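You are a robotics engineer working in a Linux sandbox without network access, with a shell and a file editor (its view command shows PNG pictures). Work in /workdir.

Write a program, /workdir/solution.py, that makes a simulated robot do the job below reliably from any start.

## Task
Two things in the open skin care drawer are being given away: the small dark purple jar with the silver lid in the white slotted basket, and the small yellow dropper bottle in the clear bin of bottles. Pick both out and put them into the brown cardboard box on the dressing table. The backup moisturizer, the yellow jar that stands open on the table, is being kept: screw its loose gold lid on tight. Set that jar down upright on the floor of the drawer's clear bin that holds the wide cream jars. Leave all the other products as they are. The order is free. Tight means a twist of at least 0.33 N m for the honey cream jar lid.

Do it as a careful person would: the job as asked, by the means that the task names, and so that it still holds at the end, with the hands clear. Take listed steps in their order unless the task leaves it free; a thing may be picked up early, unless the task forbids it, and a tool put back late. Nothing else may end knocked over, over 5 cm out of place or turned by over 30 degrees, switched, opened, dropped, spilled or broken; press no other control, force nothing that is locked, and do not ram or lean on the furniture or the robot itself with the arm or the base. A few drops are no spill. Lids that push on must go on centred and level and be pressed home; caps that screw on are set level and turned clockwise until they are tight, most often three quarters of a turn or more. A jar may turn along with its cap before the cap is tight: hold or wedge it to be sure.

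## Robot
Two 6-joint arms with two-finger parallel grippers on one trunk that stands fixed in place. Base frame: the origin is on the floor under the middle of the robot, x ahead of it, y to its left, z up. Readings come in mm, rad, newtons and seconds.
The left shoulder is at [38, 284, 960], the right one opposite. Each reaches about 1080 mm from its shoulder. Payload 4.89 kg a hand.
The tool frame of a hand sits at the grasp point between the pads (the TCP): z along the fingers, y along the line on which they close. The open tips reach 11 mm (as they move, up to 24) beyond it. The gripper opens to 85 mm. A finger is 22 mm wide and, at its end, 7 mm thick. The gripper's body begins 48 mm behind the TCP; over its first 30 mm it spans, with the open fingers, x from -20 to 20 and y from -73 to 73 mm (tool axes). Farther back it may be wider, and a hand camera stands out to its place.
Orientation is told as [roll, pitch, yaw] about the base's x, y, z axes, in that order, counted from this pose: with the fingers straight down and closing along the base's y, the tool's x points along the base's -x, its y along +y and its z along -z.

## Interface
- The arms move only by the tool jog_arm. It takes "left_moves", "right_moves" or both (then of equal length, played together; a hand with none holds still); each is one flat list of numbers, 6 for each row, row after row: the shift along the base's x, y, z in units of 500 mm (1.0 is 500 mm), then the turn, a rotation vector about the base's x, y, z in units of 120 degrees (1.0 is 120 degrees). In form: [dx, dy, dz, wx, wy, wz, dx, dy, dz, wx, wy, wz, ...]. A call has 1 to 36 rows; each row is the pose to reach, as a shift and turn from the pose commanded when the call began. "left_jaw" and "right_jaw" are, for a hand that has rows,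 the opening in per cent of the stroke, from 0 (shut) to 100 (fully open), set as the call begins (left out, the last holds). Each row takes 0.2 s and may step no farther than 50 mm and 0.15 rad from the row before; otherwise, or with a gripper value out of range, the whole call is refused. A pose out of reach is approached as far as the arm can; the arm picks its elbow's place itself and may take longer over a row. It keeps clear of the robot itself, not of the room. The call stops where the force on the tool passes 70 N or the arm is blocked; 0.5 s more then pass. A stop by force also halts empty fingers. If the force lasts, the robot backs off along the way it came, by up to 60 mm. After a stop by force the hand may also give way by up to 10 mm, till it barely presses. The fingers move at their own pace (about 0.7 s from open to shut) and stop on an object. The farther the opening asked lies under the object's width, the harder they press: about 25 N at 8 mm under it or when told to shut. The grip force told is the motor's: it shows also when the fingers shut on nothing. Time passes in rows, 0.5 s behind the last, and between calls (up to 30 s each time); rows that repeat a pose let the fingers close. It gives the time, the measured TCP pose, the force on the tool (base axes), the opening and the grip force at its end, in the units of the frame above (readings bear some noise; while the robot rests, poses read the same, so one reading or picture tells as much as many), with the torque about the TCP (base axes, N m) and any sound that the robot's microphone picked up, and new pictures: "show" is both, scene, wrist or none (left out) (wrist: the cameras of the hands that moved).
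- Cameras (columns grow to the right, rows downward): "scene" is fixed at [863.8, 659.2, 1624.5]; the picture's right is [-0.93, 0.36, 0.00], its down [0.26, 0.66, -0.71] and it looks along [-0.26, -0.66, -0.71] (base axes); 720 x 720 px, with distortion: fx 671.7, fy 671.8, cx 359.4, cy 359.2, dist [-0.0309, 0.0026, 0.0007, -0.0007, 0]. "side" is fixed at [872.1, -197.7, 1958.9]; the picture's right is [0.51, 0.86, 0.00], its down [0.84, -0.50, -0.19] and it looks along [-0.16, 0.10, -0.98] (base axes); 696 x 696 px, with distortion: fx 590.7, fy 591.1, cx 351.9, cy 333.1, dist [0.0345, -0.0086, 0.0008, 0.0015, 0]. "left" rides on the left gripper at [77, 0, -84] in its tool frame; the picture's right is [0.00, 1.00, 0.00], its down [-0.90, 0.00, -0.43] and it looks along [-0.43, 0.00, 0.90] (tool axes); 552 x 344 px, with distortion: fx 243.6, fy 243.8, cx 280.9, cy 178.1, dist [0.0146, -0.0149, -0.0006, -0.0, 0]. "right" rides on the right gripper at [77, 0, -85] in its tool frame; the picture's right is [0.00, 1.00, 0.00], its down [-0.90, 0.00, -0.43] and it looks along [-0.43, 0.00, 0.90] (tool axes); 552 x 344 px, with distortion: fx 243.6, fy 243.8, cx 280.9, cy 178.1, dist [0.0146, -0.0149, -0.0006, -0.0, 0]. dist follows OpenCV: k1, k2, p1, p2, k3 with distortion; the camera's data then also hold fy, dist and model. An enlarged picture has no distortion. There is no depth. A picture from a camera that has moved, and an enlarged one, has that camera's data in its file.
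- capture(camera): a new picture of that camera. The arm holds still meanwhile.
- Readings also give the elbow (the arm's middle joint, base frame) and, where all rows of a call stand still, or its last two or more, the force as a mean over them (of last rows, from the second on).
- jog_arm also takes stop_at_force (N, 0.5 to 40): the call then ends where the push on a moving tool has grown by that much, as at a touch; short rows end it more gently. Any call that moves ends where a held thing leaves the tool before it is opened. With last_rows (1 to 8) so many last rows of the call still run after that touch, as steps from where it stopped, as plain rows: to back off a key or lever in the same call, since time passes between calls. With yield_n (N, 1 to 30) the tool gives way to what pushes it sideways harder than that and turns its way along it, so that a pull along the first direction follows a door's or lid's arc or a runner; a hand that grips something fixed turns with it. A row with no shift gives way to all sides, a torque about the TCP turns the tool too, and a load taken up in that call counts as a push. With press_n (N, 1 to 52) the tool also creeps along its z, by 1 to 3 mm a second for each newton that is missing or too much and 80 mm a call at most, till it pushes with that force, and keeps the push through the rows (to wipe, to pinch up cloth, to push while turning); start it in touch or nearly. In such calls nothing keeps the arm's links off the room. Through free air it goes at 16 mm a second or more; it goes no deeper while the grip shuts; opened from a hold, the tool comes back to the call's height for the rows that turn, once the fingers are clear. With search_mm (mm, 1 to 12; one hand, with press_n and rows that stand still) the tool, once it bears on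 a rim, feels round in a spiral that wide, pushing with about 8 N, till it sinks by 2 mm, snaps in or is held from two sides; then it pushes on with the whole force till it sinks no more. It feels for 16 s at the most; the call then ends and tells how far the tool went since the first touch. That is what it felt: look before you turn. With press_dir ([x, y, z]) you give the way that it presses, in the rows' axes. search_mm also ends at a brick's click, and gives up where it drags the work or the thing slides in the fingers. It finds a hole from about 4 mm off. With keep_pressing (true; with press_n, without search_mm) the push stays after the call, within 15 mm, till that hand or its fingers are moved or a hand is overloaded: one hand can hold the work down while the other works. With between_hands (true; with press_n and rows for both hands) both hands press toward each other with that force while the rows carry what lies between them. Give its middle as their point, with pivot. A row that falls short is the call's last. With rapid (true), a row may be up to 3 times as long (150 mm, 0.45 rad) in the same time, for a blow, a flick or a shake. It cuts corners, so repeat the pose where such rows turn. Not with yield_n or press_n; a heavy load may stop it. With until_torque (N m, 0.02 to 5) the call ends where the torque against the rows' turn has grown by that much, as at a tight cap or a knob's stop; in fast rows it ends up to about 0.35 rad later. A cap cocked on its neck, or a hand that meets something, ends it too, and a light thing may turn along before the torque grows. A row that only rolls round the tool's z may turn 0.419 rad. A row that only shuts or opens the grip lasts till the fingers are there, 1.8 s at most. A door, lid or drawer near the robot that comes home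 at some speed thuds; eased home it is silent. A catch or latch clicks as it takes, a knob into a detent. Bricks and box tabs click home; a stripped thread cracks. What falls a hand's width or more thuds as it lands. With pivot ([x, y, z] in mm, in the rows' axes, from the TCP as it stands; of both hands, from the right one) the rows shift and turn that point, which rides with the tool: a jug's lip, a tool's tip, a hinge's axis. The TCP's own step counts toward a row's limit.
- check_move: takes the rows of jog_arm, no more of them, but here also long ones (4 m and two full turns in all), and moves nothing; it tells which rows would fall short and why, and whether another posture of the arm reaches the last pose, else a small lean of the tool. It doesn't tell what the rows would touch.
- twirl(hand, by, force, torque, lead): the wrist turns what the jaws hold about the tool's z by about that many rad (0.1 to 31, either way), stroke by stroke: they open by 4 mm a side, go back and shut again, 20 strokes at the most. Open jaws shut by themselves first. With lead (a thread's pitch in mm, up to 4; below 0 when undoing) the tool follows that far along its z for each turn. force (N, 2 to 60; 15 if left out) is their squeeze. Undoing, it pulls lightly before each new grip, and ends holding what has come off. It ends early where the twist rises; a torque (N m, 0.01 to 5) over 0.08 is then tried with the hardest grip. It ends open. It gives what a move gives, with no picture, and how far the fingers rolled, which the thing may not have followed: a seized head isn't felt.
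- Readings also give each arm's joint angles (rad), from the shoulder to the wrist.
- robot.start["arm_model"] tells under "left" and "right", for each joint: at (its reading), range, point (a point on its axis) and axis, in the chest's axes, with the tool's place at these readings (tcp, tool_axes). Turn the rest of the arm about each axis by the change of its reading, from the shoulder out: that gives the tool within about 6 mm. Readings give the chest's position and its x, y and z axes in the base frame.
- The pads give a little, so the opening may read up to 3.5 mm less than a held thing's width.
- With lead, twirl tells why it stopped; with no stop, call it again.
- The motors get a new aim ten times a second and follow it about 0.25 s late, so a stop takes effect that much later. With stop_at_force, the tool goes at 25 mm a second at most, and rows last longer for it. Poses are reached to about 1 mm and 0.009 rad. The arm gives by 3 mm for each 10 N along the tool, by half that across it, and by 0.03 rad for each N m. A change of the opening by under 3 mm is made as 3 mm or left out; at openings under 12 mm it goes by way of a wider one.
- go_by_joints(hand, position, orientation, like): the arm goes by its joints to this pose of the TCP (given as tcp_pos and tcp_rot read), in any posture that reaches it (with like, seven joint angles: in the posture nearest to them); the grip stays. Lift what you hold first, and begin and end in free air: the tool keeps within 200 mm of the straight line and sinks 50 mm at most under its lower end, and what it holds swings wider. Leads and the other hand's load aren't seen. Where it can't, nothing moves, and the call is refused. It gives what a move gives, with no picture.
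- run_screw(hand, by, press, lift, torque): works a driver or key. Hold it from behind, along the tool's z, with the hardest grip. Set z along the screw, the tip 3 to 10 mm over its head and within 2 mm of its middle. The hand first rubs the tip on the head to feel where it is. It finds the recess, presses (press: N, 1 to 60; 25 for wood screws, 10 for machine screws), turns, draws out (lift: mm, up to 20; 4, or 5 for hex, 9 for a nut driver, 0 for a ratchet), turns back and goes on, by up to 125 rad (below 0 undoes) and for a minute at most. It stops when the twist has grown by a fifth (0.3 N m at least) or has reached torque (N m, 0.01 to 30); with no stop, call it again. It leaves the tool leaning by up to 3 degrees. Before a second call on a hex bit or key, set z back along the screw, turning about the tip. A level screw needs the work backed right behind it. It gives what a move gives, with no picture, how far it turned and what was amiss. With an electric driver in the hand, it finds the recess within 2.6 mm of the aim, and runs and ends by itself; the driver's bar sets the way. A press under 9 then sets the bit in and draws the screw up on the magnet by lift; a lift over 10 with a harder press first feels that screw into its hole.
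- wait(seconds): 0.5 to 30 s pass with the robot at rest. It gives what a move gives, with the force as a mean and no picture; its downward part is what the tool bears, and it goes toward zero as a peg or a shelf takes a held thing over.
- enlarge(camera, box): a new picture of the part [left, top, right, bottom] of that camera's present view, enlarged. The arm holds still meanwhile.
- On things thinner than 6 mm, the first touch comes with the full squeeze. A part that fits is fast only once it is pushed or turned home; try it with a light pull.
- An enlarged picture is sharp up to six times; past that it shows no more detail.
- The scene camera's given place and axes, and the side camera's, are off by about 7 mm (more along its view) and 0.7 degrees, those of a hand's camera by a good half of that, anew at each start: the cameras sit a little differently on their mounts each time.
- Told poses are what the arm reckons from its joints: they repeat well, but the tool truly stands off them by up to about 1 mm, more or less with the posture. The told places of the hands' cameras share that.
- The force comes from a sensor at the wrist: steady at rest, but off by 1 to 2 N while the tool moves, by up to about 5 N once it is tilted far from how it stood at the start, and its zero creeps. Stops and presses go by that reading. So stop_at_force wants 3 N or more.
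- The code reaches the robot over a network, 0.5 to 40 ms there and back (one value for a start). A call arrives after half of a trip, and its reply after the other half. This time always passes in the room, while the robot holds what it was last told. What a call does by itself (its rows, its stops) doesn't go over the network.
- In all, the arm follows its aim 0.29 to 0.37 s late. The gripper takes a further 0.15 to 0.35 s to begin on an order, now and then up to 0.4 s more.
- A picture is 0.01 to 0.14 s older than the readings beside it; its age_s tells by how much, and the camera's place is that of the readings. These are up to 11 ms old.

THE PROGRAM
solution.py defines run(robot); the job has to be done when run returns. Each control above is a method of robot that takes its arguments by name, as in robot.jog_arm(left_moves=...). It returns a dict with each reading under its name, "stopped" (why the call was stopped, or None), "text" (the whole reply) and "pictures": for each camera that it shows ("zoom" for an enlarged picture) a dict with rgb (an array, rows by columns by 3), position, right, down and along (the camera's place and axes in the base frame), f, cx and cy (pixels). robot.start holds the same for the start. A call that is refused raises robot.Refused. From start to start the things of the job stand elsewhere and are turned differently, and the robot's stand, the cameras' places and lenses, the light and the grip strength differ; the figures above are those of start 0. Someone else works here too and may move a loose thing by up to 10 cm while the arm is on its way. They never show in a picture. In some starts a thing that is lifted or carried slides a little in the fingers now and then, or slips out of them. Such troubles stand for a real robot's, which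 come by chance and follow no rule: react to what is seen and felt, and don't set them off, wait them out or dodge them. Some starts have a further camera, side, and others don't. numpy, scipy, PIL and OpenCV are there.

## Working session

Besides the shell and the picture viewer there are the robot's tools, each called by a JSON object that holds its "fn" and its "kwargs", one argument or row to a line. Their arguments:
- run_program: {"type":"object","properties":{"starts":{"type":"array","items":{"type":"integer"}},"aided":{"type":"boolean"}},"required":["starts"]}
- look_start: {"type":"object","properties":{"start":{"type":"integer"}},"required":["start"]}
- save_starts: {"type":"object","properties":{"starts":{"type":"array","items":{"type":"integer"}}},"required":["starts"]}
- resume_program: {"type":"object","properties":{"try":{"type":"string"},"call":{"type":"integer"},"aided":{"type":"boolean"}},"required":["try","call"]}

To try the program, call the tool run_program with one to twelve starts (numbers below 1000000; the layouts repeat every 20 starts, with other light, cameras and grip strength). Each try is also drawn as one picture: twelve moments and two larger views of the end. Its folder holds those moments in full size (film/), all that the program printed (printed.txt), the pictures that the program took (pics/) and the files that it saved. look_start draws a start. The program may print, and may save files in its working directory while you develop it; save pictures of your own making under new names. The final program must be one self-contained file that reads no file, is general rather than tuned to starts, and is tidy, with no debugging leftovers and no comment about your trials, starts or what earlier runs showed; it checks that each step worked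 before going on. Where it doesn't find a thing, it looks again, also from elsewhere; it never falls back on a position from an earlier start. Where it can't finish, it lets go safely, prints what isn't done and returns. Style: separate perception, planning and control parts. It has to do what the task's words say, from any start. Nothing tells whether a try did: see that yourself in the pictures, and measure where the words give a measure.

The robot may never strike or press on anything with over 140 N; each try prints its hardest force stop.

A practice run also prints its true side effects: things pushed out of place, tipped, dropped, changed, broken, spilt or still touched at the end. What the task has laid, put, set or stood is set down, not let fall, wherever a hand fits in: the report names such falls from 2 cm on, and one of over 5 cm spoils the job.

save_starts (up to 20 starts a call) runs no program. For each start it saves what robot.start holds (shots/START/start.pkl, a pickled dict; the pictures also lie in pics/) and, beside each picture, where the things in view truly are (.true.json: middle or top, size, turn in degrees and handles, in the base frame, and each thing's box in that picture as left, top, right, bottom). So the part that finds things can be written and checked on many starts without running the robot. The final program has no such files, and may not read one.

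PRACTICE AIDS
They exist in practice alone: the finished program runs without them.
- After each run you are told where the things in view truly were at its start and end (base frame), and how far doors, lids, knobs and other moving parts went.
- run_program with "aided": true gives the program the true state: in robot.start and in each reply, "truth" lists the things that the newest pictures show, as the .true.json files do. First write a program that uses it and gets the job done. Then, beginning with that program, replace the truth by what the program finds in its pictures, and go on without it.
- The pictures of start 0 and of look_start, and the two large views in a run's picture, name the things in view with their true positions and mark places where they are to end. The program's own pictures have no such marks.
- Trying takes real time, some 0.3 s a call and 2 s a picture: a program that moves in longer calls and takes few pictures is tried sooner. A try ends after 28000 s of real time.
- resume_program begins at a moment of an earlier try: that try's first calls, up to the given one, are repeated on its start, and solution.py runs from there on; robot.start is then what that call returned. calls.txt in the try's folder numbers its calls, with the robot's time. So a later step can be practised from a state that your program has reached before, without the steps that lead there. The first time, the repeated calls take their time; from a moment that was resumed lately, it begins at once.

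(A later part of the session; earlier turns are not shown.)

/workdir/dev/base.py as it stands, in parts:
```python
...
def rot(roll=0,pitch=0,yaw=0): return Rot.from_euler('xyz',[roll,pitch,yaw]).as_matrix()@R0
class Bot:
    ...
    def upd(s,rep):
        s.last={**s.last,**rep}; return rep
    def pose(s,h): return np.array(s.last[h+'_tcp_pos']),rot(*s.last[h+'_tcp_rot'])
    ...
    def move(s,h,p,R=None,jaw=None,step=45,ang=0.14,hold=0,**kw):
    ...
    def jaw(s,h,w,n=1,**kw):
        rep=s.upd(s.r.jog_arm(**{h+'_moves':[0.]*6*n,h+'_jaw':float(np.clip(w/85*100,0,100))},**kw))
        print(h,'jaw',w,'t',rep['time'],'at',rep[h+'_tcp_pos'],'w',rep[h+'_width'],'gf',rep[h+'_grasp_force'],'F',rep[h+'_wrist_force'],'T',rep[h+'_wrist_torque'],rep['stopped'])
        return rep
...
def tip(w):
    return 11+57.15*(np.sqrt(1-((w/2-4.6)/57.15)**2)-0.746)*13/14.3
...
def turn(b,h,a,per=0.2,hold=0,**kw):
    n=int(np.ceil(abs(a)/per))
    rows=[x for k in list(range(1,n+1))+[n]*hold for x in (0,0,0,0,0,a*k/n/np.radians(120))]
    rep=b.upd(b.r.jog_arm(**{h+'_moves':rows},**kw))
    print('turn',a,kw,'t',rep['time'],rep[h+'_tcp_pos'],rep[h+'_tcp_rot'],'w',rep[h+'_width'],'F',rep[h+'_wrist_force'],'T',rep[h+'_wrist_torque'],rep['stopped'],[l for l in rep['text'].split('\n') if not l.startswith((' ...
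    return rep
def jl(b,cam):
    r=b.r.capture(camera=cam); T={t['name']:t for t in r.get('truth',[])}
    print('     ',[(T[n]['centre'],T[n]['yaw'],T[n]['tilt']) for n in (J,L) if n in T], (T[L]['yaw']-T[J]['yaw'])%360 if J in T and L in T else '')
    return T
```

View /workdir/dev/a.png

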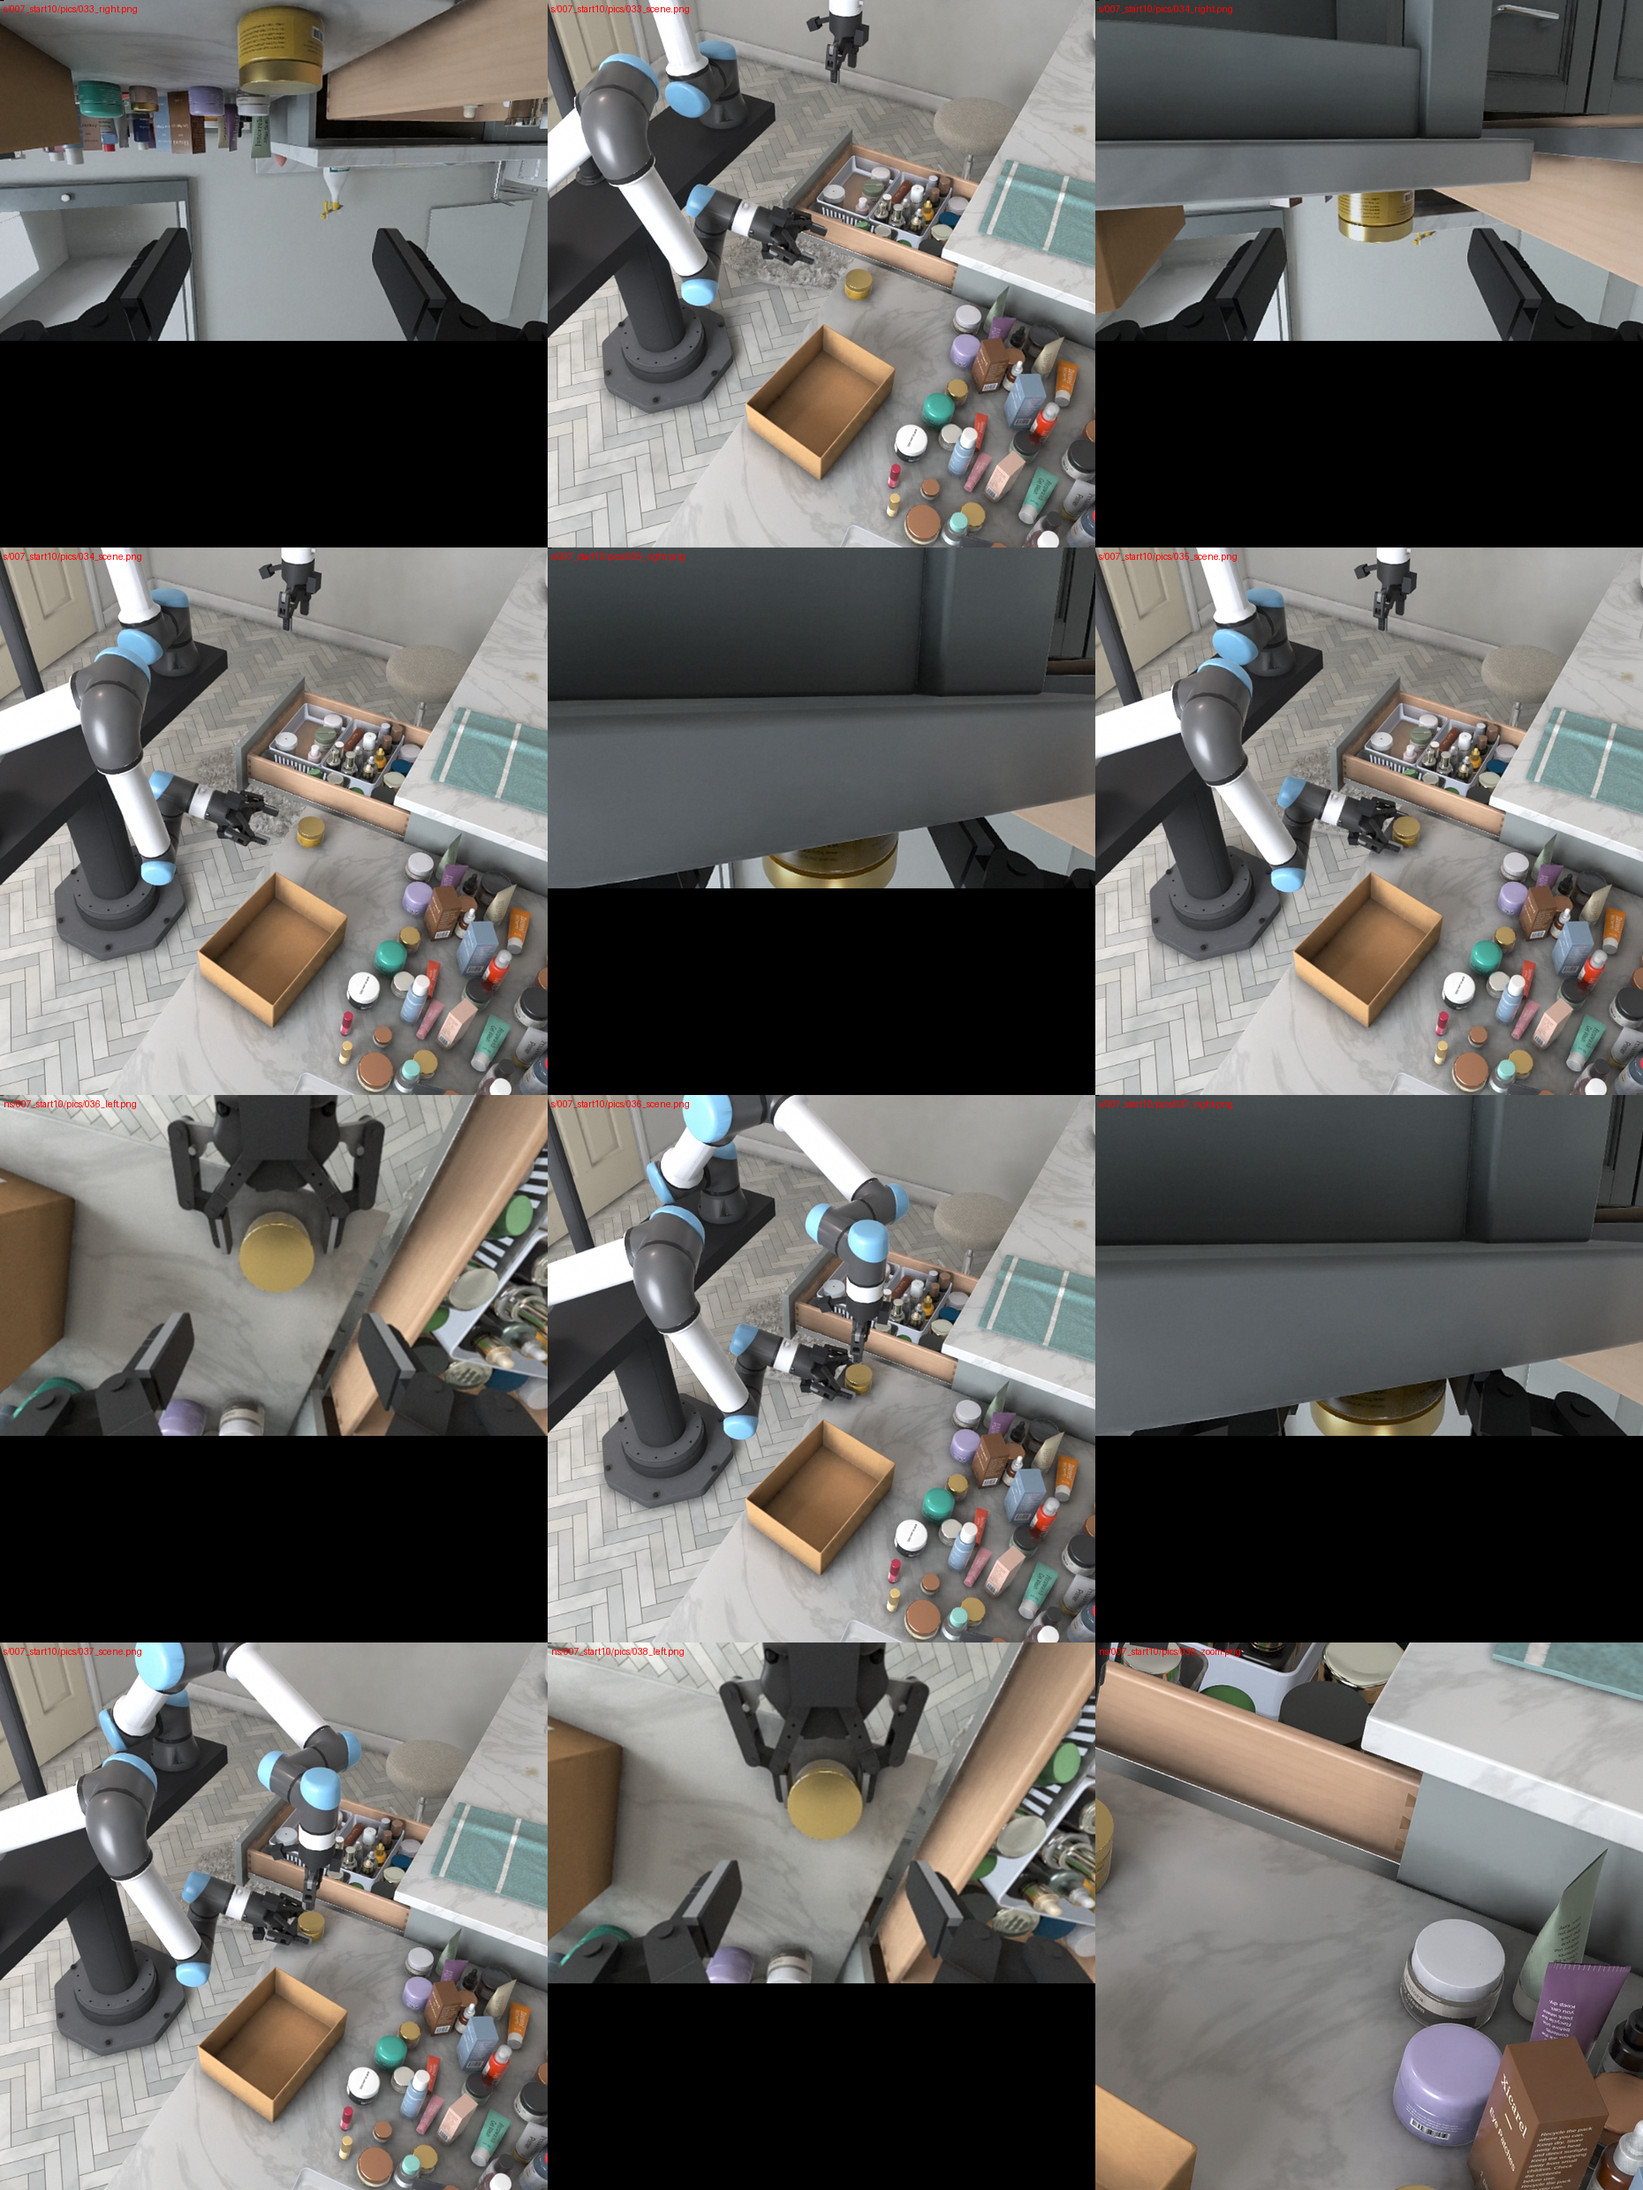

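```bash
cd /workdir; cat dev/base.py > solution.py; cat >> solution.py <<'E'
def run(robot):
    b=Bot(robot); h='left'; be=np.radians(15)
    b.upd(robot.wait(seconds=0.5)); W=[725,5.5]
    z=794+tip(62)
    b.move(h,[W[0],W[1],840],rot(0,0,be+0.6),jaw=88)
    b.move(h,[W[0],W[1],z],rot(0,0,be+0.6),stop_at_force=5)
    b.jaw(h,0)
    def both():
        r=b.upd(robot.wait(seconds=0.5)); print('   wait',r['left_wrist_torque'],r['right_wrist_torque'],r['left_wrist_force'],r['right_wrist_force'],r['left_tcp_rot'],r['right_tcp_rot'])
    both(); jl(b,h)
    turn(b,h,-1.2,per=0.06,until_torque=0.2); both(); jl(b,h)
    b.jaw(h,74); b.move(h,[W[0],W[1],z-0.5],rot(0,0,be+0.6)); b.jaw(h,0); both(); jl(b,h)
    turn(b,h,-0.6,per=0.03,until_torque=0.2); both(); jl(b,h)
    for i in range(12):
        r=turn(b,h,-0.03,per=0.03); both(); jl(b,h)
        if r['left_wrist_torque'][2]>0.9: break
    b.jaw(h,74); both(); jl(b,h)
E
```

```text
(no output)
```

{"fn": "resume_program", "kwargs": {
  "try": "007_start10",
  "call": 33,
  "aided": true
}}

```text
start 10: the program ran to its end; ended at 103 s after 56 calls; force stops 0; side effects: spare is still touched; picture: runs/008_start10/film.png
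truly, at the start (base frame, mm): retinol cream jar middle [707.0, 179.0, 779.0], turned 0.0 degrees; give-away box middle [801.0, -315.0, 805.0], turned -99.0 degrees; glow oil bottle middle [767.0, 338.0, 757.0], turned -90.0 degrees; honey cream jar middle [739.0, -40.0, 780.0], turned 94.0 degrees; cream bin top [568.0, 335.0, 734.0], turned -90.0 degrees; neck cream jar lid middle [527.0, 260.0, 790.0], turned -90.0 degrees; rose lotion bottle cap middle [619.0, 246.0, 807.0], turned -90.0 degrees; vitamin serum bottle cap middle [671.0, 283.0, 802.0], turned -90.0 degrees; renewing serum bottle dropper middle [672.0, 248.0, 786.0], turned -90.0 degrees; neck cream jar middle [527.0, 260.0, 764.0], turned -90.0 degrees; cream spatula middle [600.0, 356.0, 780.0], turned -62.0 degrees; plumping cream jar lid middle [600.0, 356.0, 771.0], turned -90.0 degrees; essence bottle cap middle [715.0, 251.0, 809.0], turned -90.0 degrees; rose lotion bottle middle [619.0, 246.0, 768.0], turned -90.0 degrees; lip scrub jar lid middle [642.0, 197.0, 775.0], turned 111.0 degrees; lip shine stick middle [546.0, 207.0, 750.0], turned 92.0 degrees
truly, at the end (base frame, mm): retinol cream jar middle [707.0, 179.0, 779.0], turned 0.0 degrees; give-away box middle [801.0, -315.0, 805.0], turned -99.0 degrees; glow oil bottle middle [767.0, 338.0, 757.0], turned -90.0 degrees; honey cream jar middle [725.0, 5.0, 780.0], turned 89.0 degrees; cream bin top [568.0, 335.0, 734.0], turned -90.0 degrees; honey cream jar lid middle [725.0, 5.0, 797.0], turned -35.0 degrees; retinol cream jar lid middle [707.0, 179.0, 794.0], turned 0.0 degrees; lip balm tin lid middle [664.0, 181.0, 746.0], turned -90.0 degrees; eye cream jar lid middle [799.0, 171.0, 756.0], turned -90.0 degrees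; lip balm tin middle [664.0, 181.0, 740.0], turned -90.0 degrees; eye balm jar lid middle [708.0, 191.0, 753.0], turned -90.0 degrees; lip mask jar lid middle [762.0, 189.0, 764.0], turned -90.0 degrees; long lip serum pen cap middle [605.0, 164.0, 753.0], turned -93.0 degrees; lip scrub jar middle [646.0, 195.0, 763.0], turned 111.0 degrees; lip scrub jar lid middle [642.0, 197.0, 775.0], turned 111.0 degrees; slotted basket middle [615.0, 186.0, 755.0], turned -90.0 degrees
 -0.1, 0.4] T [0.03, 0.03, 0.46] None []
   wait [0.04, 0.06, 0.46] [0.21, -0.1, -0.12] [0.6, -0.4, -0.1] [1.9, -1.8, -0.3] [0.003, 0.0, 0.684] [0.004, -1.309, 0.232]
      [([725.0, 5.0, 780.0], 89.0, 0), ([725.0, 5.0, 797.0], -27.0, 0)] 244.0
turn -0.03 {} t 89.5 [725.3, 5.2, 811.8] [0.002, 0.0, 0.653] w 61.6 F [0.6, 0.1, 0.3] T [-0.01, 0.09, 0.49] None []
   wait [-0.05, 0.04, 0.47] [0.32, 0.02, -0.14] [-0.5, 0.5, 1.0] [2.7, -2.0, -0.3] [0.004, 0.0, 0.653] [0.003, -1.309, 0.232]
      [([725.0, 5.0, 780.0], 88.0, 0), ([725.0, 5.0, 797.0], -29.0, 0)] 243.0
turn -0.03 {} t 91.5 [725.3, 5.1, 811.8] [0.004, -0.001, 0.625] w 61.6 F [0.4, -0.2, 0.4] T [0.07, 0.09, 0.56] None []
   wait [-0.09, 0.08, 0.49] [0.31, 0.07, -0.1] [1.5, -0.1, -0.1] [1.5, -1.9, -0.2] [0.004, -0.001, 0.623] [0.003, -1.309, 0.233]
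      [([725.0, 5.0, 780.0], 88.0, 0), ([725.0, 5.0, 797.0], -31.0, 0)] 241.0
turn -0.03 {} t 93.4 [725.4, 5.1, 811.8] [0.003, -0.002, 0.595] w 61.6 F [0.2, 0.0, 0.2] T [-0.09, -0.03, 0.58] None []
   wait [-0.02, 0.06, 0.58] [0.3, 0.09, -0.22] [0.5, 0.1, 0.4] [2.5, -2.1, -0.3] [0.002, -0.002, 0.595] [0.003, -1.309, 0.23]
      [([725.0, 5.0, 780.0], 88.0, 0), ([725.0, 5.0, 797.0], -32.0, 0)] 240.0
turn -0.03 {} t 95.4 [725.4, 5.1, 811.8] [0.002, -0.002, 0.569] w 61.6 F [0.9, 0.1, 0.1] T [-0.09, 0.03, 0.6] None []
   wait [-0.06, 0.04, 0.56] [0.36, 0.11, -0.19] [0.4, 0.3, 0.7] [1.7, -1.9, -0.6] [0.002, -0.002, 0.567] [0.003, -1.309, 0.23]
      [([725.0, 5.0, 780.0], 88.0, 0), ([725.0, 5.0, 797.0], -33.0, 0)] 239.0
turn -0.03 {} t 97.3 [725.4, 5.1, 811.8] [0.002, -0.002, 0.539] w 61.6 F [-0.1, -0.1, 0.2] T [-0.02, -0.03, 0.61] None []
   wait [0.05, 0.13, 0.59] [0.28, -0.08, -0.26] [0.5, -0.1, 0.6] [2.4, -2.2, -0.4] [0.002, -0.002, 0.537] [0.003, -1.309, 0.228]
      [([725.0, 5.0, 780.0], 88.0, 0), ([725.0, 5.0, 797.0], -35.0, 0)] 237.0
turn -0.03 {} t 99.2 [725.5, 5.1, 811.8] [0.002, -0.002, 0.508] w 61.6 F [0.2, -0.3, 0.3] T [0.03, 0.03, 0.64] None []
   wait [-0.05, 0.01, 0.59] [0.33, 0.07, -0.2] [0.7, -0.2, 0.0] [1.5, -2.1, -0.5] [0.002, -0.002, 0.508] [0.001, -1.309, 0.23]
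      [([725.0, 5.0, 780.0], 88.0, 0), ([725.0, 5.0, 797.0], -36.0, 0)] 236.0
left jaw 74 t 101.8 at [725.5, 5.1, 811.8] w 74.3 gf 0.1 F [-0.3, 0.2, 0.0] T [-0.03, -0.04, 0.0] None
   wait [-0.04, -0.01, 0.01] [0.35, 0.0, 0.47] [0.0, 0.3, -0.1] [2.4, -3.2, -0.5] [0.002, -0.002, 0.489] [0.002, -1.309, 0.248]
      [([725.0, 5.0, 780.0], 89.0, 0), ([725.0, 5.0, 797.0], -35.0, 0)] 236.0
```

```bash
cd /workdir; cat runs/008*/printed.txt | cut -c1-330
```

```text
left -> [725.    5.5 840. ] at [724.9, 5.2, 839.8] [0.002, 0.003, 0.868] w 75.2 gf 0.0 F [0.1, 0.3, 0.1] T [-0.04, 0.02, 0.01] None
left -> [725.    5.5 812.3] at [724.6, 5.4, 812.7] [0.004, 0.005, 0.857] w 75.2 gf 0.2 F [0.6, 0.1, -0.1] T [-0.04, 0.07, 0.01] None
left jaw 0 t 61.8 at [724.9, 5.3, 813.2] w 61.6 gf 37.0 F [0.0, 0.3, 2.2] T [-0.04, 0.03, 0.0] None
   wait [-0.02, 0.02, 0.0] [0.39, 0.08, 0.34] [0.3, 0.3, 2.8] [2.2, -1.1, 0.4] [0.0, 0.002, 0.855] [-0.01, -1.311, 0.272]
      [([725.0, 6.0, 780.0], 90.0, 0), ([725.0, 6.0, 798.0], 44.0, 0)] 314.0
turn -1.2 {'until_torque': 0.2} t 67.4 [724.7, 5.4, 812.6] [0.003, 0.0, -0.216] w 61.6 F [0.2, 1.0, 0.2] T [-0.04, 0.01, -0.23] stopped in row 19 (left hand): the torque grew by the amount asked; the commanded pose is now the measured one ['stopped in row 19 (left hand): the torque grew by the amount asked; the commanded pose is
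   wait [-0.02, 0.04, -0.23] [0.33, -0.13, 0.63] [0.3, 0.1, 0.0] [2.1, -3.0, -1.4] [0.003, -0.001, -0.216] [-0.002, -1.309, 0.265]
      [([725.0, 5.0, 780.0], 90.0, 0), ([725.0, 6.0, 797.0], -17.0, 0)] 253.0
left jaw 74 t 69.7 at [724.7, 5.2, 812.6] w 74.8 gf 0.0 F [0.0, 0.3, -0.1] T [-0.04, 0.0, 0.0] None
left -> [725.    5.5 811.8] at [725.4, 5.5, 811.8] [0.0, 0.0, 0.86] w 74.3 gf 0.2 F [-0.3, -0.3, 0.0] T [0.0, -0.06, -0.01] None
left jaw 0 t 73.9 at [725.4, 5.5, 811.9] w 61.6 gf 36.9 F [-0.1, 0.2, 0.3] T [-0.02, -0.01, -0.01] None
   wait [-0.03, 0.01, 0.0] [0.33, -0.02, 0.36] [0.0, 0.4, 0.3] [1.9, -2.8, -0.8] [0.002, 0.0, 0.86] [0.0, -1.309, 0.257]
      [([725.0, 5.0, 780.0], 90.0, 0), ([725.0, 5.0, 797.0], -17.0, 0)] 253.0
turn -0.6 {'until_torque': 0.2} t 76.0 [725.3, 5.6, 811.9] [0.004, 0.0, 0.841] w 61.6 F [0.1, 0.6, 0.1] T [0.07, -0.01, -0.27] stopped in row 3 (left hand): the torque grew by the amount asked; the commanded pose is now the measured one ['stopped in row 3 (left hand): the torque grew by the amount asked; the commanded pose is no
   wait [0.02, 0.02, -0.24] [0.28, 0.0, 0.49] [0.1, -0.1, -0.2] [1.7, -2.0, -0.2] [0.004, 0.0, 0.845] [0.004, -1.309, 0.255]
      [([725.0, 5.0, 780.0], 90.0, 0), ([725.0, 5.0, 797.0], -18.0, 0)] 252.0
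turn -0.03 {} t 77.9 [725.2, 5.5, 811.9] [0.003, 0.0, 0.829] w 61.6 F [-0.5, 0.3, 0.8] T [0.01, 0.01, 0.18] None []
   wait [-0.05, 0.05, 0.2] [0.26, -0.02, 0.13] [1.0, -0.9, 0.1] [1.5, -1.3, -0.4] [0.003, 0.0, 0.827] [0.003, -1.309, 0.239]
      [([725.0, 5.0, 780.0], 89.0, 0), ([725.0, 5.0, 797.0], -19.0, 0)] 252.0
turn -0.03 {} t 79.8 [725.2, 5.3, 811.9] [0.003, 0.0, 0.801] w 61.6 F [0.3, -0.2, 0.1] T [-0.08, 0.03, 0.3] None []
   wait [-0.04, 0.03, 0.3] [0.21, -0.03, 0.05] [0.9, -0.2, 0.2] [1.4, -1.9, -0.3] [0.004, 0.0, 0.799] [0.003, -1.309, 0.237]
      [([725.0, 5.0, 780.0], 89.0, 0), ([725.0, 5.0, 797.0], -21.0, 0)] 250.0
turn -0.03 {} t 81.8 [725.2, 5.3, 811.9] [0.004, 0.0, 0.768] w 61.6 F [-0.2, -0.5, 0.3] T [0.08, -0.01, 0.35] None []
   wait [-0.02, -0.02, 0.36] [0.27, -0.03, 0.02] [0.5, -0.4, -0.1] [1.4, -2.1, -0.3] [0.004, 0.0, 0.766] [0.003, -1.309, 0.236]
      [([725.0, 5.0, 780.0], 89.0, 0), ([725.0, 5.0, 797.0], -23.0, 0)] 248.0
turn -0.03 {} t 83.7 [725.3, 5.2, 811.9] [0.004, 0.0, 0.744] w 61.6 F [0.1, 0.1, 0.3] T [0.02, 0.02, 0.38] None []
   wait [-0.05, 0.0, 0.38] [0.28, 0.09, -0.02] [0.8, -0.1, 0.4] [1.3, -1.9, -0.3] [0.003, 0.0, 0.742] [0.003, -1.309, 0.236]
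      [([725.0, 5.0, 780.0], 89.0, 0), ([725.0, 5.0, 797.0], -24.0, 0)] 247.0
turn -0.03 {} t 85.7 [725.3, 5.2, 811.8] [0.003, 0.0, 0.71] w 61.6 F [0.0, -0.1, 0.3] T [-0.05, -0.01, 0.41] None []
   wait [-0.04, -0.03, 0.33] [0.3, 0.08, 0.04] [0.0, -0.2, 0.5] [1.5, -2.2, -0.4] [0.003, 0.0, 0.71] [0.003, -1.309, 0.234]
      [([725.0, 5.0, 780.0], 89.0, 0), ([725.0, 5.0, 797.0], -26.0, 0)] 245.0
turn -0.03 {} t 87.6 [725.3, 5.2, 811.8] [0.003, 0.0, 0.686] w 61.6 F [-0.2, -0.1, 0.4] T [0.03, 0.03, 0.46] None []
   wait [0.04, 0.06, 0.46] [0.21, -0.1, -0.12] [0.6, -0.4, -0.1] [1.9, -1.8, -0.3] [0.003, 0.0, 0.684] [0.004, -1.309, 0.232]
      [([725.0, 5.0, 780.0], 89.0, 0), ([725.0, 5.0, 797.0], -27.0, 0)] 244.0
turn -0.03 {} t 89.5 [725.3, 5.2, 811.8] [0.002, 0.0, 0.653] w 61.6 F [0.6, 0.1, 0.3] T [-0.01, 0.09, 0.49] None []
   wait [-0.05, 0.04, 0.47] [0.32, 0.02, -0.14] [-0.5, 0.5, 1.0] [2.7, -2.0, -0.3] [0.004, 0.0, 0.653] [0.003, -1.309, 0.232]
      [([725.0, 5.0, 780.0], 88.0, 0), ([725.0, 5.0, 797.0], -29.0, 0)] 243.0
turn -0.03 {} t 91.5 [725.3, 5.1, 811.8] [0.004, -0.001, 0.625] w 61.6 F [0.4, -0.2, 0.4] T [0.07, 0.09, 0.56] None []
   wait [-0.09, 0.08, 0.49] [0.31, 0.07, -0.1] [1.5, -0.1, -0.1] [1.5, -1.9, -0.2] [0.004, -0.001, 0.623] [0.003, -1.309, 0.233]
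      [([725.0, 5.0, 780.0], 88.0, 0), ([725.0, 5.0, 797.0], -31.0, 0)] 241.0
turn -0.03 {} t 93.4 [725.4, 5.1, 811.8] [0.003, -0.002, 0.595] w 61.6 F [0.2, 0.0, 0.2] T [-0.09, -0.03, 0.58] None []
   wait [-0.02, 0.06, 0.58] [0.3, 0.09, -0.22] [0.5, 0.1, 0.4] [2.5, -2.1, -0.3] [0.002, -0.002, 0.595] [0.003, -1.309, 0.23]
      [([725.0, 5.0, 780.0], 88.0, 0), ([725.0, 5.0, 797.0], -32.0, 0)] 240.0
turn -0.03 {} t 95.4 [725.4, 5.1, 811.8] [0.002, -0.002, 0.569] w 61.6 F [0.9, 0.1, 0.1] T [-0.09, 0.03, 0.6] None []
   wait [-0.06, 0.04, 0.56] [0.36, 0.11, -0.19] [0.4, 0.3, 0.7] [1.7, -1.9, -0.6] [0.002, -0.002, 0.567] [0.003, -1.309, 0.23]
      [([725.0, 5.0, 780.0], 88.0, 0), ([725.0, 5.0, 797.0], -33.0, 0)] 239.0
turn -0.03 {} t 97.3 [725.4, 5.1, 811.8] [0.002, -0.002, 0.539] w 61.6 F [-0.1, -0.1, 0.2] T [-0.02, -0.03, 0.61] None []
   wait [0.05, 0.13, 0.59] [0.28, -0.08, -0.26] [0.5, -0.1, 0.6] [2.4, -2.2, -0.4] [0.002, -0.002, 0.537] [0.003, -1.309, 0.228]
      [([725.0, 5.0, 780.0], 88.0, 0), ([725.0, 5.0, 797.0], -35.0, 0)] 237.0
turn -0.03 {} t 99.2 [725.5, 5.1, 811.8] [0.002, -0.002, 0.508] w 61.6 F [0.2, -0.3, 0.3] T [0.03, 0.03, 0.64] None []
   wait [-0.05, 0.01, 0.59] [0.33, 0.07, -0.2] [0.7, -0.2, 0.0] [1.5, -2.1, -0.5] [0.002, -0.002, 0.508] [0.001, -1.309, 0.23]
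      [([725.0, 5.0, 780.0], 88.0, 0), ([725.0, 5.0, 797.0], -36.0, 0)] 236.0
left jaw 74 t 101.8 at [725.5, 5.1, 811.8] w 74.3 gf 0.1 F [-0.3, 0.2, 0.0] T [-0.03, -0.04, 0.0] None
   wait [-0.04, -0.01, 0.01] [0.35, 0.0, 0.47] [0.0, 0.3, -0.1] [2.4, -3.2, -0.5] [0.002, -0.002, 0.489] [0.002, -1.309, 0.248]
      [([725.0, 5.0, 780.0], 89.0, 0), ([725.0, 5.0, 797.0], -35.0, 0)] 236.0
```

```bash
cd /workdir; cat dev/base.py > solution.py; cat >> solution.py <<'E'
def run(robot):
    b=Bot(robot); h='left'; be=np.radians(15)
    b.upd(robot.wait(seconds=0.5)); W=np.array([725,5.3,0])
    z=794+tip(62)
    b.jaw(h,0)
    for i in range(10):
        r=turn(b,h,-0.1,per=0.03,hold=3); print(r['right_wrist_torque']); jl(b,h)
    b.jaw(h,74)
    b.jaw('right',85)
    u=np.array([np.cos(be),np.sin(be),0])
    p=b.pose('right')[0]
    b.move('right',p-u*100); b.move('right',p-u*120+[0,-100,170]); b.move('right',[560,-300,1000],rot(0,0,0))
    b.move(h,[W[0],W[1],z],rot(0,0,0),jaw=100)
    z=772+tip(62)
    b.move(h,[W[0],W[1],z],rot(0,0,0)); b.jaw(h,0)
    b.move(h,[W[0],W[1],z+80],rot(0,0,0))
    g=np.array([568-32,335+50])
    b.move(h,[g[0]+70,g[1]-10,z+80],rot(0,0,1.5))
    b.move(h,[g[0],g[1],z+80],rot(0,0,2.9),show='both')
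    b.move(h,[g[0],g[1],z-35],rot(0,0,2.9),stop_at_force=4,show='both')
    b.jaw(h,70,show='both')
    b.move(h,[g[0],g[1],900],rot(0,0,2.9)); jl(b,h)
E
```

```text
(no output)
```

{"fn": "resume_program", "kwargs": {
  "try": "008_start10",
  "call": 89,
  "aided": true
}}

```text
start 10: the program ran to its end; ended at 154 s after 37 calls; force stops 0; side effects: none; picture: runs/009_start10/film.png
truly, at the start (base frame, mm): retinol cream jar middle [707.0, 179.0, 779.0], turned 0.0 degrees; give-away box middle [801.0, -315.0, 805.0], turned -99.0 degrees; glow oil bottle middle [767.0, 338.0, 757.0], turned -90.0 degrees; honey cream jar middle [739.0, -40.0, 780.0], turned 94.0 degrees; cream bin top [568.0, 335.0, 734.0], turned -90.0 degrees; neck cream jar lid middle [527.0, 260.0, 790.0], turned -90.0 degrees; rose lotion bottle cap middle [619.0, 246.0, 807.0], turned -90.0 degrees; vitamin serum bottle cap middle [671.0, 283.0, 802.0], turned -90.0 degrees; renewing serum bottle dropper middle [672.0, 248.0, 786.0], turned -90.0 degrees; neck cream jar middle [527.0, 260.0, 764.0], turned -90.0 degrees; cream spatula middle [600.0, 356.0, 780.0], turned -62.0 degrees; plumping cream jar lid middle [600.0, 356.0, 771.0], turned -90.0 degrees; essence bottle cap middle [715.0, 251.0, 809.0], turned -90.0 degrees; rose lotion bottle middle [619.0, 246.0, 768.0], turned -90.0 degrees; lip scrub jar lid middle [642.0, 197.0, 775.0], turned 111.0 degrees; lip shine stick middle [546.0, 207.0, 750.0], turned 92.0 degrees
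truly, at the end (base frame, mm): retinol cream jar middle [708.0, 179.0, 779.0], turned 0.0 degrees; give-away box middle [801.0, -315.0, 805.0], turned -99.0 degrees; glow oil bottle middle [767.0, 338.0, 757.0], turned -90.0 degrees; honey cream jar middle [536.0, 385.0, 753.0], turned -109.0 degrees; cream bin top [568.0, 335.0, 734.0], turned -90.0 degrees; honey cream jar lid middle [536.0, 385.0, 770.0], turned 124.0 degrees; barrier cream jar lid middle [596.0, 415.0, 776.0], turned -90.0 degrees; cream spatula middle [600.0, 357.0, 780.0], turned -62.0 degrees; plumping cream jar lid middle [600.0, 356.0, 771.0], turned -90.0 degrees; barrier cream jar middle [596.0, 415.0, 757.0], turned -90.0 degrees; plumping cream jar middle [600.0, 356.0, 755.0], turned -90.0 degrees; neck cream jar lid middle [527.0, 260.0, 790.0], turned -90.0 degrees; cream bin middle [568.0, 335.0, 757.0], turned -90.0 degrees; rose lotion bottle cap middle [619.0, 246.0, 807.0], turned -90.0 degrees; neck cream jar middle [527.0, 260.0, 764.0], turned -90.0 degrees; vitamin serum bottle cap middle [671.0, 283.0, 802.0], turned -90.0 degrees
truly, parts that move: skin care drawer slides from 0 (shut) to 445 (open) mm: 445 at the start, 444.8 to 445 on the way, 444.8 at the end
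780.0], 87.0, 0), ([725.0, 5.0, 797.0], -41.0, 0)] 232.0
turn -0.1 {} t 124.9 [724.9, 5.1, 811.6] [-0.002, 0.0, -0.387] w 62.1 F [-0.1, -1.3, 0.4] T [-0.02, -0.01, 0.73] None []
[0.28, 0.09, -0.33]
      [([725.0, 5.0, 780.0], 88.0, 0), ([725.0, 5.0, 797.0], -40.0, 0)] 232.0
turn -0.1 {} t 127.0 [725.2, 5.3, 811.7] [-0.002, -0.002, -0.496] w 61.6 F [0.7, -2.4, 0.4] T [-0.08, -0.02, 0.64] None []
[0.21, 0.04, -0.31]
      [([725.0, 6.0, 780.0], 88.0, 0), ([725.0, 6.0, 797.0], -40.0, 0)] 232.0
left jaw 74 t 128.3 at [725.2, 5.3, 811.7] w 74.3 gf 0.1 F [0.2, 0.3, 0.2] T [-0.06, 0.01, 0.01] None
right jaw 85 t 129.6 at [715.8, 2.5, 778.2] w 85.1 gf 0.0 F [2.4, -1.8, -0.8] T [0.26, -0.03, 0.3] None
right -> [619.2 -23.4 778.2] at [619.5, -23.1, 778.9] [0.003, -1.309, 0.246] w 85.1 gf 0.0 F [2.6, -2.6, -0.4] T [0.29, 0.05, 0.43] None
right -> [ 599.9 -128.6  948.2] at [599.0, -128.8, 947.1] [0.002, -1.307, 0.248] w 85.1 gf 0.1 F [2.3, -2.2, -0.8] T [0.28, -0.01, 0.35] None
right -> [ 560 -300 1000] at [560.3, -300.4, 1000.9] [0.002, -0.003, 0.004] w 85.1 gf 0.0 F [0.3, 0.3, 0.3] T [-0.04, 0.06, 0.01] None
left -> [725.    5.3 812.3] at [725.6, 5.5, 812.7] [0.002, 0.003, 0.004] w 85.1 gf 0.1 F [0.2, 0.0, -0.1] T [0.01, 0.02, 0.0] None
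left -> [725.    5.3 790.3] at [724.7, 5.1, 790.3] [0.002, 0.003, 0.002] w 85.1 gf 0.1 F [0.2, 0.5, 0.2] T [-0.09, 0.03, 0.02] None
left jaw 0 t 139.6 at [724.6, 5.1, 790.5] w 62.1 gf 36.6 F [-0.1, 0.6, 0.8] T [-0.05, 0.04, 0.0] None
left -> [725.    5.3 870.3] at [724.8, 5.1, 869.9] [0.0, -0.006, 0.0] w 62.1 gf 36.8 F [0.0, 0.2, -2.5] T [-0.02, 0.01, -0.01] None
left -> [606.  375.  870.3] at [606.2, 375.6, 869.8] [-0.001, 0.001, 1.499] w 61.6 gf 36.3 F [0.5, 0.4, -2.5] T [-0.06, 0.06, 0.0] None
left -> [536.  385.  870.3] at [535.9, 384.6, 870.6] [0.006, -0.001, 2.895] w 61.6 gf 36.2 F [0.4, -0.1, -1.8] T [0.02, 0.06, 0.02] None
left -> [536.  385.  755.3] at [536.1, 384.6, 765.4] [0.0, 0.004, 2.903] w 61.6 gf 35.8 F [0.2, 0.1, -1.4] T [-0.01, 0.05, 0.01] stopped in row 3 (left hand): the force on the tool changed by as much as was asked; the commanded pose now lies on the row's line, as far along as the tool got
left jaw 70 t 152.9 at [535.5, 382.4, 763.9] w 69.7 gf 0.0 F [-0.5, -7.6, -3.2] T [0.12, 0.01, -0.01] None
left -> [536 385 900] at [535.9, 387.2, 901.8] [-0.003, -0.002, 2.902] w 70.8 gf 0.1 F [-0.2, 0.0, -0.4] T [0.0, -0.02, -0.01] None
      [([536.0, 385.0, 753.0], -109.0, 0), ([536.0, 385.0, 770.0], 124.0, 0)] 233.0
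```

```bash
cd /workdir; tail -3 runs/008*/calls.txt; cat runs/009*/printed.txt | cut -c1-250
```

```text
87 101.8 s jog_arm
88 102.8 s wait
89 102.8 s capture
left jaw 0 t 106.0 at [725.5, 5.1, 811.8] w 61.6 gf 35.7 F [0.1, 0.3, 0.1] T [0.01, 0.03, 0.01] None
turn -0.1 {} t 108.1 [725.5, 5.0, 811.8] [0.003, -0.002, 0.408] w 61.6 F [-0.6, -0.5, 0.6] T [-0.07, -0.08, 0.71] None []
[0.38, 0.13, -0.35]
      [([725.0, 5.0, 780.0], 88.0, 0), ([725.0, 5.0, 797.0], -40.0, 0)] 232.0
turn -0.1 {} t 110.2 [726.0, 5.2, 811.7] [0.001, -0.004, 0.323] w 61.6 F [1.7, -1.1, 0.7] T [0.02, 0.01, 1.06] None []
[0.23, -0.04, -0.65]
      [([724.0, 5.0, 780.0], 87.0, 0), ([724.0, 5.0, 797.0], -41.0, 0)] 232.0
turn -0.1 {} t 112.3 [725.6, 5.1, 811.7] [0.0, -0.005, 0.211] w 62.1 F [1.7, -2.2, -0.2] T [0.07, 0.08, 0.81] None []
[0.22, -0.1, -0.42]
      [([725.0, 5.0, 780.0], 88.0, 0), ([725.0, 5.0, 797.0], -40.0, 0)] 232.0
turn -0.1 {} t 114.4 [725.7, 4.9, 811.7] [0.002, -0.003, 0.112] w 61.6 F [0.8, -0.7, 0.0] T [-0.13, 0.01, 0.69] None []
[0.34, -0.06, -0.31]
      [([725.0, 5.0, 780.0], 88.0, 0), ([725.0, 5.0, 797.0], -40.0, 0)] 232.0
turn -0.1 {} t 116.5 [725.6, 4.8, 811.7] [0.0, -0.005, 0.021] w 61.6 F [0.7, -1.2, 0.7] T [-0.05, 0.02, 1.0] None []
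[0.32, -0.08, -0.61]
      [([725.0, 5.0, 780.0], 88.0, 0), ([725.0, 5.0, 797.0], -40.0, 0)] 232.0
turn -0.1 {} t 118.6 [725.3, 5.0, 811.8] [0.002, -0.002, -0.091] w 62.1 F [1.5, -2.6, 0.1] T [-0.04, -0.01, 0.69] None []
[0.26, -0.09, -0.29]
      [([725.0, 5.0, 780.0], 88.0, 0), ([725.0, 5.0, 797.0], -40.0, 0)] 232.0
turn -0.1 {} t 120.7 [725.5, 5.1, 811.8] [0.0, -0.002, -0.189] w 61.6 F [0.8, -2.8, 0.1] T [-0.06, 0.06, 0.77] None []
[0.21, -0.01, -0.44]
      [([725.0, 5.0, 780.0], 88.0, 0), ([725.0, 5.0, 797.0], -40.0, 0)] 232.0
turn -0.1 {} t 122.8 [724.8, 5.2, 811.7] [0.0, -0.001, -0.281] w 61.6 F [1.2, -2.9, 0.0] T [-0.05, 0.03, 1.04] None []
[0.24, 0.0, -0.62]
      [([725.0, 5.0, 780.0], 87.0, 0), ([725.0, 5.0, 797.0], -41.0, 0)] 232.0
turn -0.1 {} t 124.9 [724.9, 5.1, 811.6] [-0.002, 0.0, -0.387] w 62.1 F [-0.1, -1.3, 0.4] T [-0.02, -0.01, 0.73] None []
[0.28, 0.09, -0.33]
      [([725.0, 5.0, 780.0], 88.0, 0), ([725.0, 5.0, 797.0], -40.0, 0)] 232.0
turn -0.1 {} t 127.0 [725.2, 5.3, 811.7] [-0.002, -0.002, -0.496] w 61.6 F [0.7, -2.4, 0.4] T [-0.08, -0.02, 0.64] None []
[0.21, 0.04, -0.31]
      [([725.0, 6.0, 780.0], 88.0, 0), ([725.0, 6.0, 797.0], -40.0, 0)] 232.0
left jaw 74 t 128.3 at [725.2, 5.3, 811.7] w 74.3 gf 0.1 F [0.2, 0.3, 0.2] T [-0.06, 0.01, 0.01] None
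right jaw 85 t 129.6 at [715.8, 2.5, 778.2] w 85.1 gf 0.0 F [2.4, -1.8, -0.8] T [0.26, -0.03, 0.3] None
right -> [619.2 -23.4 778.2] at [619.5, -23.1, 778.9] [0.003, -1.309, 0.246] w 85.1 gf 0.0 F [2.6, -2.6, -0.4] T [0.29, 0.05, 0.43] None
right -> [ 599.9 -128.6  948.2] at [599.0, -128.8, 947.1] [0.002, -1.307, 0.248] w 85.1 gf 0.1 F [2.3, -2.2, -0.8] T [0.28, -0.01, 0.35] None
right -> [ 560 -300 1000] at [560.3, -300.4, 1000.9] [0.002, -0.003, 0.004] w 85.1 gf 0.0 F [0.3, 0.3, 0.3] T [-0.04, 0.06, 0.01] None
left -> [725.    5.3 812.3] at [725.6, 5.5, 812.7] [0.002, 0.003, 0.004] w 85.1 gf 0.1 F [0.2, 0.0, -0.1] T [0.01, 0.02, 0.0] None
left -> [725.    5.3 790.3] at [724.7, 5.1, 790.3] [0.002, 0.003, 0.002] w 85.1 gf 0.1 F [0.2, 0.5, 0.2] T [-0.09, 0.03, 0.02] None
left jaw 0 t 139.6 at [724.6, 5.1, 790.5] w 62.1 gf 36.6 F [-0.1, 0.6, 0.8] T [-0.05, 0.04, 0.0] None
left -> [725.    5.3 870.3] at [724.8, 5.1, 869.9] [0.0, -0.006, 0.0] w 62.1 gf 36.8 F [0.0, 0.2, -2.5] T [-0.02, 0.01, -0.01] None
left -> [606.  375.  870.3] at [606.2, 375.6, 869.8] [-0.001, 0.001, 1.499] w 61.6 gf 36.3 F [0.5, 0.4, -2.5] T [-0.06, 0.06, 0.0] None
left -> [536.  385.  870.3] at [535.9, 384.6, 870.6] [0.006, -0.001, 2.895] w 61.6 gf 36.2 F [0.4, -0.1, -1.8] T [0.02, 0.06, 0.02] None
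left -> [536.  385.  755.3] at [536.1, 384.6, 765.4] [0.0, 0.004, 2.903] w 61.6 gf 35.8 F [0.2, 0.1, -1.4] T [-0.01, 0.05, 0.01] stopped in row 3 (left hand): the force on the tool changed by as much as was asked; the commanded pose now lies on the r
left jaw 70 t 152.9 at [535.5, 382.4, 763.9] w 69.7 gf 0.0 F [-0.5, -7.6, -3.2] T [0.12, 0.01, -0.01] None
left -> [536 385 900] at [535.9, 387.2, 901.8] [-0.003, -0.002, 2.902] w 70.8 gf 0.1 F [-0.2, 0.0, -0.4] T [0.0, -0.02, -0.01] None
      [([536.0, 385.0, 753.0], -109.0, 0), ([536.0, 385.0, 770.0], 124.0, 0)] 233.0
```

```bash
cd /workdir; cat dev/base.py > solution.py; cat >> solution.py <<'E'
def run(robot):
    b=Bot(robot)
    T={t['name']:t for t in robot.start['truth']}
    o=np.array(T['cream bin']['top']);o[2]=0
    D={}
    def look(tag,h,p,R,zoom=None):
        b.move(h,p,R,hold=2)
        r=robot.capture(camera=h) if zoom is None else robot.enlarge(camera=h,box=zoom)
        for t in r.get('truth',[]): T[t['name']]=t
        D[tag]=dict(r['pictures'][h if zoom is None else 'zoom'],tcp=b.pose(h))
    b.move('right',[520,-350,1100],rot(0,0,0))
    look('L0','left',[600,300,1100],rot(0,.25,0))
    c=o+[70,-40,0]
    look('L1','left',c+[10,0,990],rot(0,.3,0))
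    look('L2','left',c+[0,40,980],rot(0,0,1.5))
    look('L3','left',c+[-40,0,960],rot(0,0,2.7))
    look('L4','left',c+[0,-40,980],rot(0,0,-1.5))
    r=o+[139,-156,0]; y=o+[199,3,0]; Z=[170,60,390,200]
    look('P1','left',r+[0,0,900],rot(0,0,-1.57),Z)
    look('P2','left',r+[0,0,900],rot(0,0,0),Z)
    look('Y1','left',y+[0,0,920],rot(0,0,1.57),Z)
    look('Y2','left',y+[40,0,920],rot(0,0,0.0),Z)
    look('B1','left',o+[-50,20,920],rot(0,0,2.8))
    b.move('left',[500,400,1100],rot(0,0,1))
    look('R0','right',[640,-400,1100],rot(0,.25,0))
    look('R1','right',[640,-80,1100],rot(0,.25,0))
    look('R2','right',[760,-120,1000],rot(0,0,1.5))
    look('R3','right',[760,-250,980],rot(0,0,-1.5))
    look('R4','right',[740,-150,960],rot(0,-.2,0))
    for n,t in ((J,'J'),(L,'D')):
        if n not in T: continue
        c=np.array(T[n]['centre']); d=c[:2]-[60,-420]; ex=max(0,np.linalg.norm(d)-880); a=np.arctan2(d[1],d[0])-0.15
        c[:2]-=d/np.linalg.norm(d)*ex
        look(t+'1','right',[c[0],c[1],c[2]+90],rot(0,0,a))
        look(t+'2','right',[c[0],c[1],c[2]+90],rot(0,0,a-1.6))
    pickle.dump((D,T),open('data.pkl','wb'))
E
```

```text
(no output)
```

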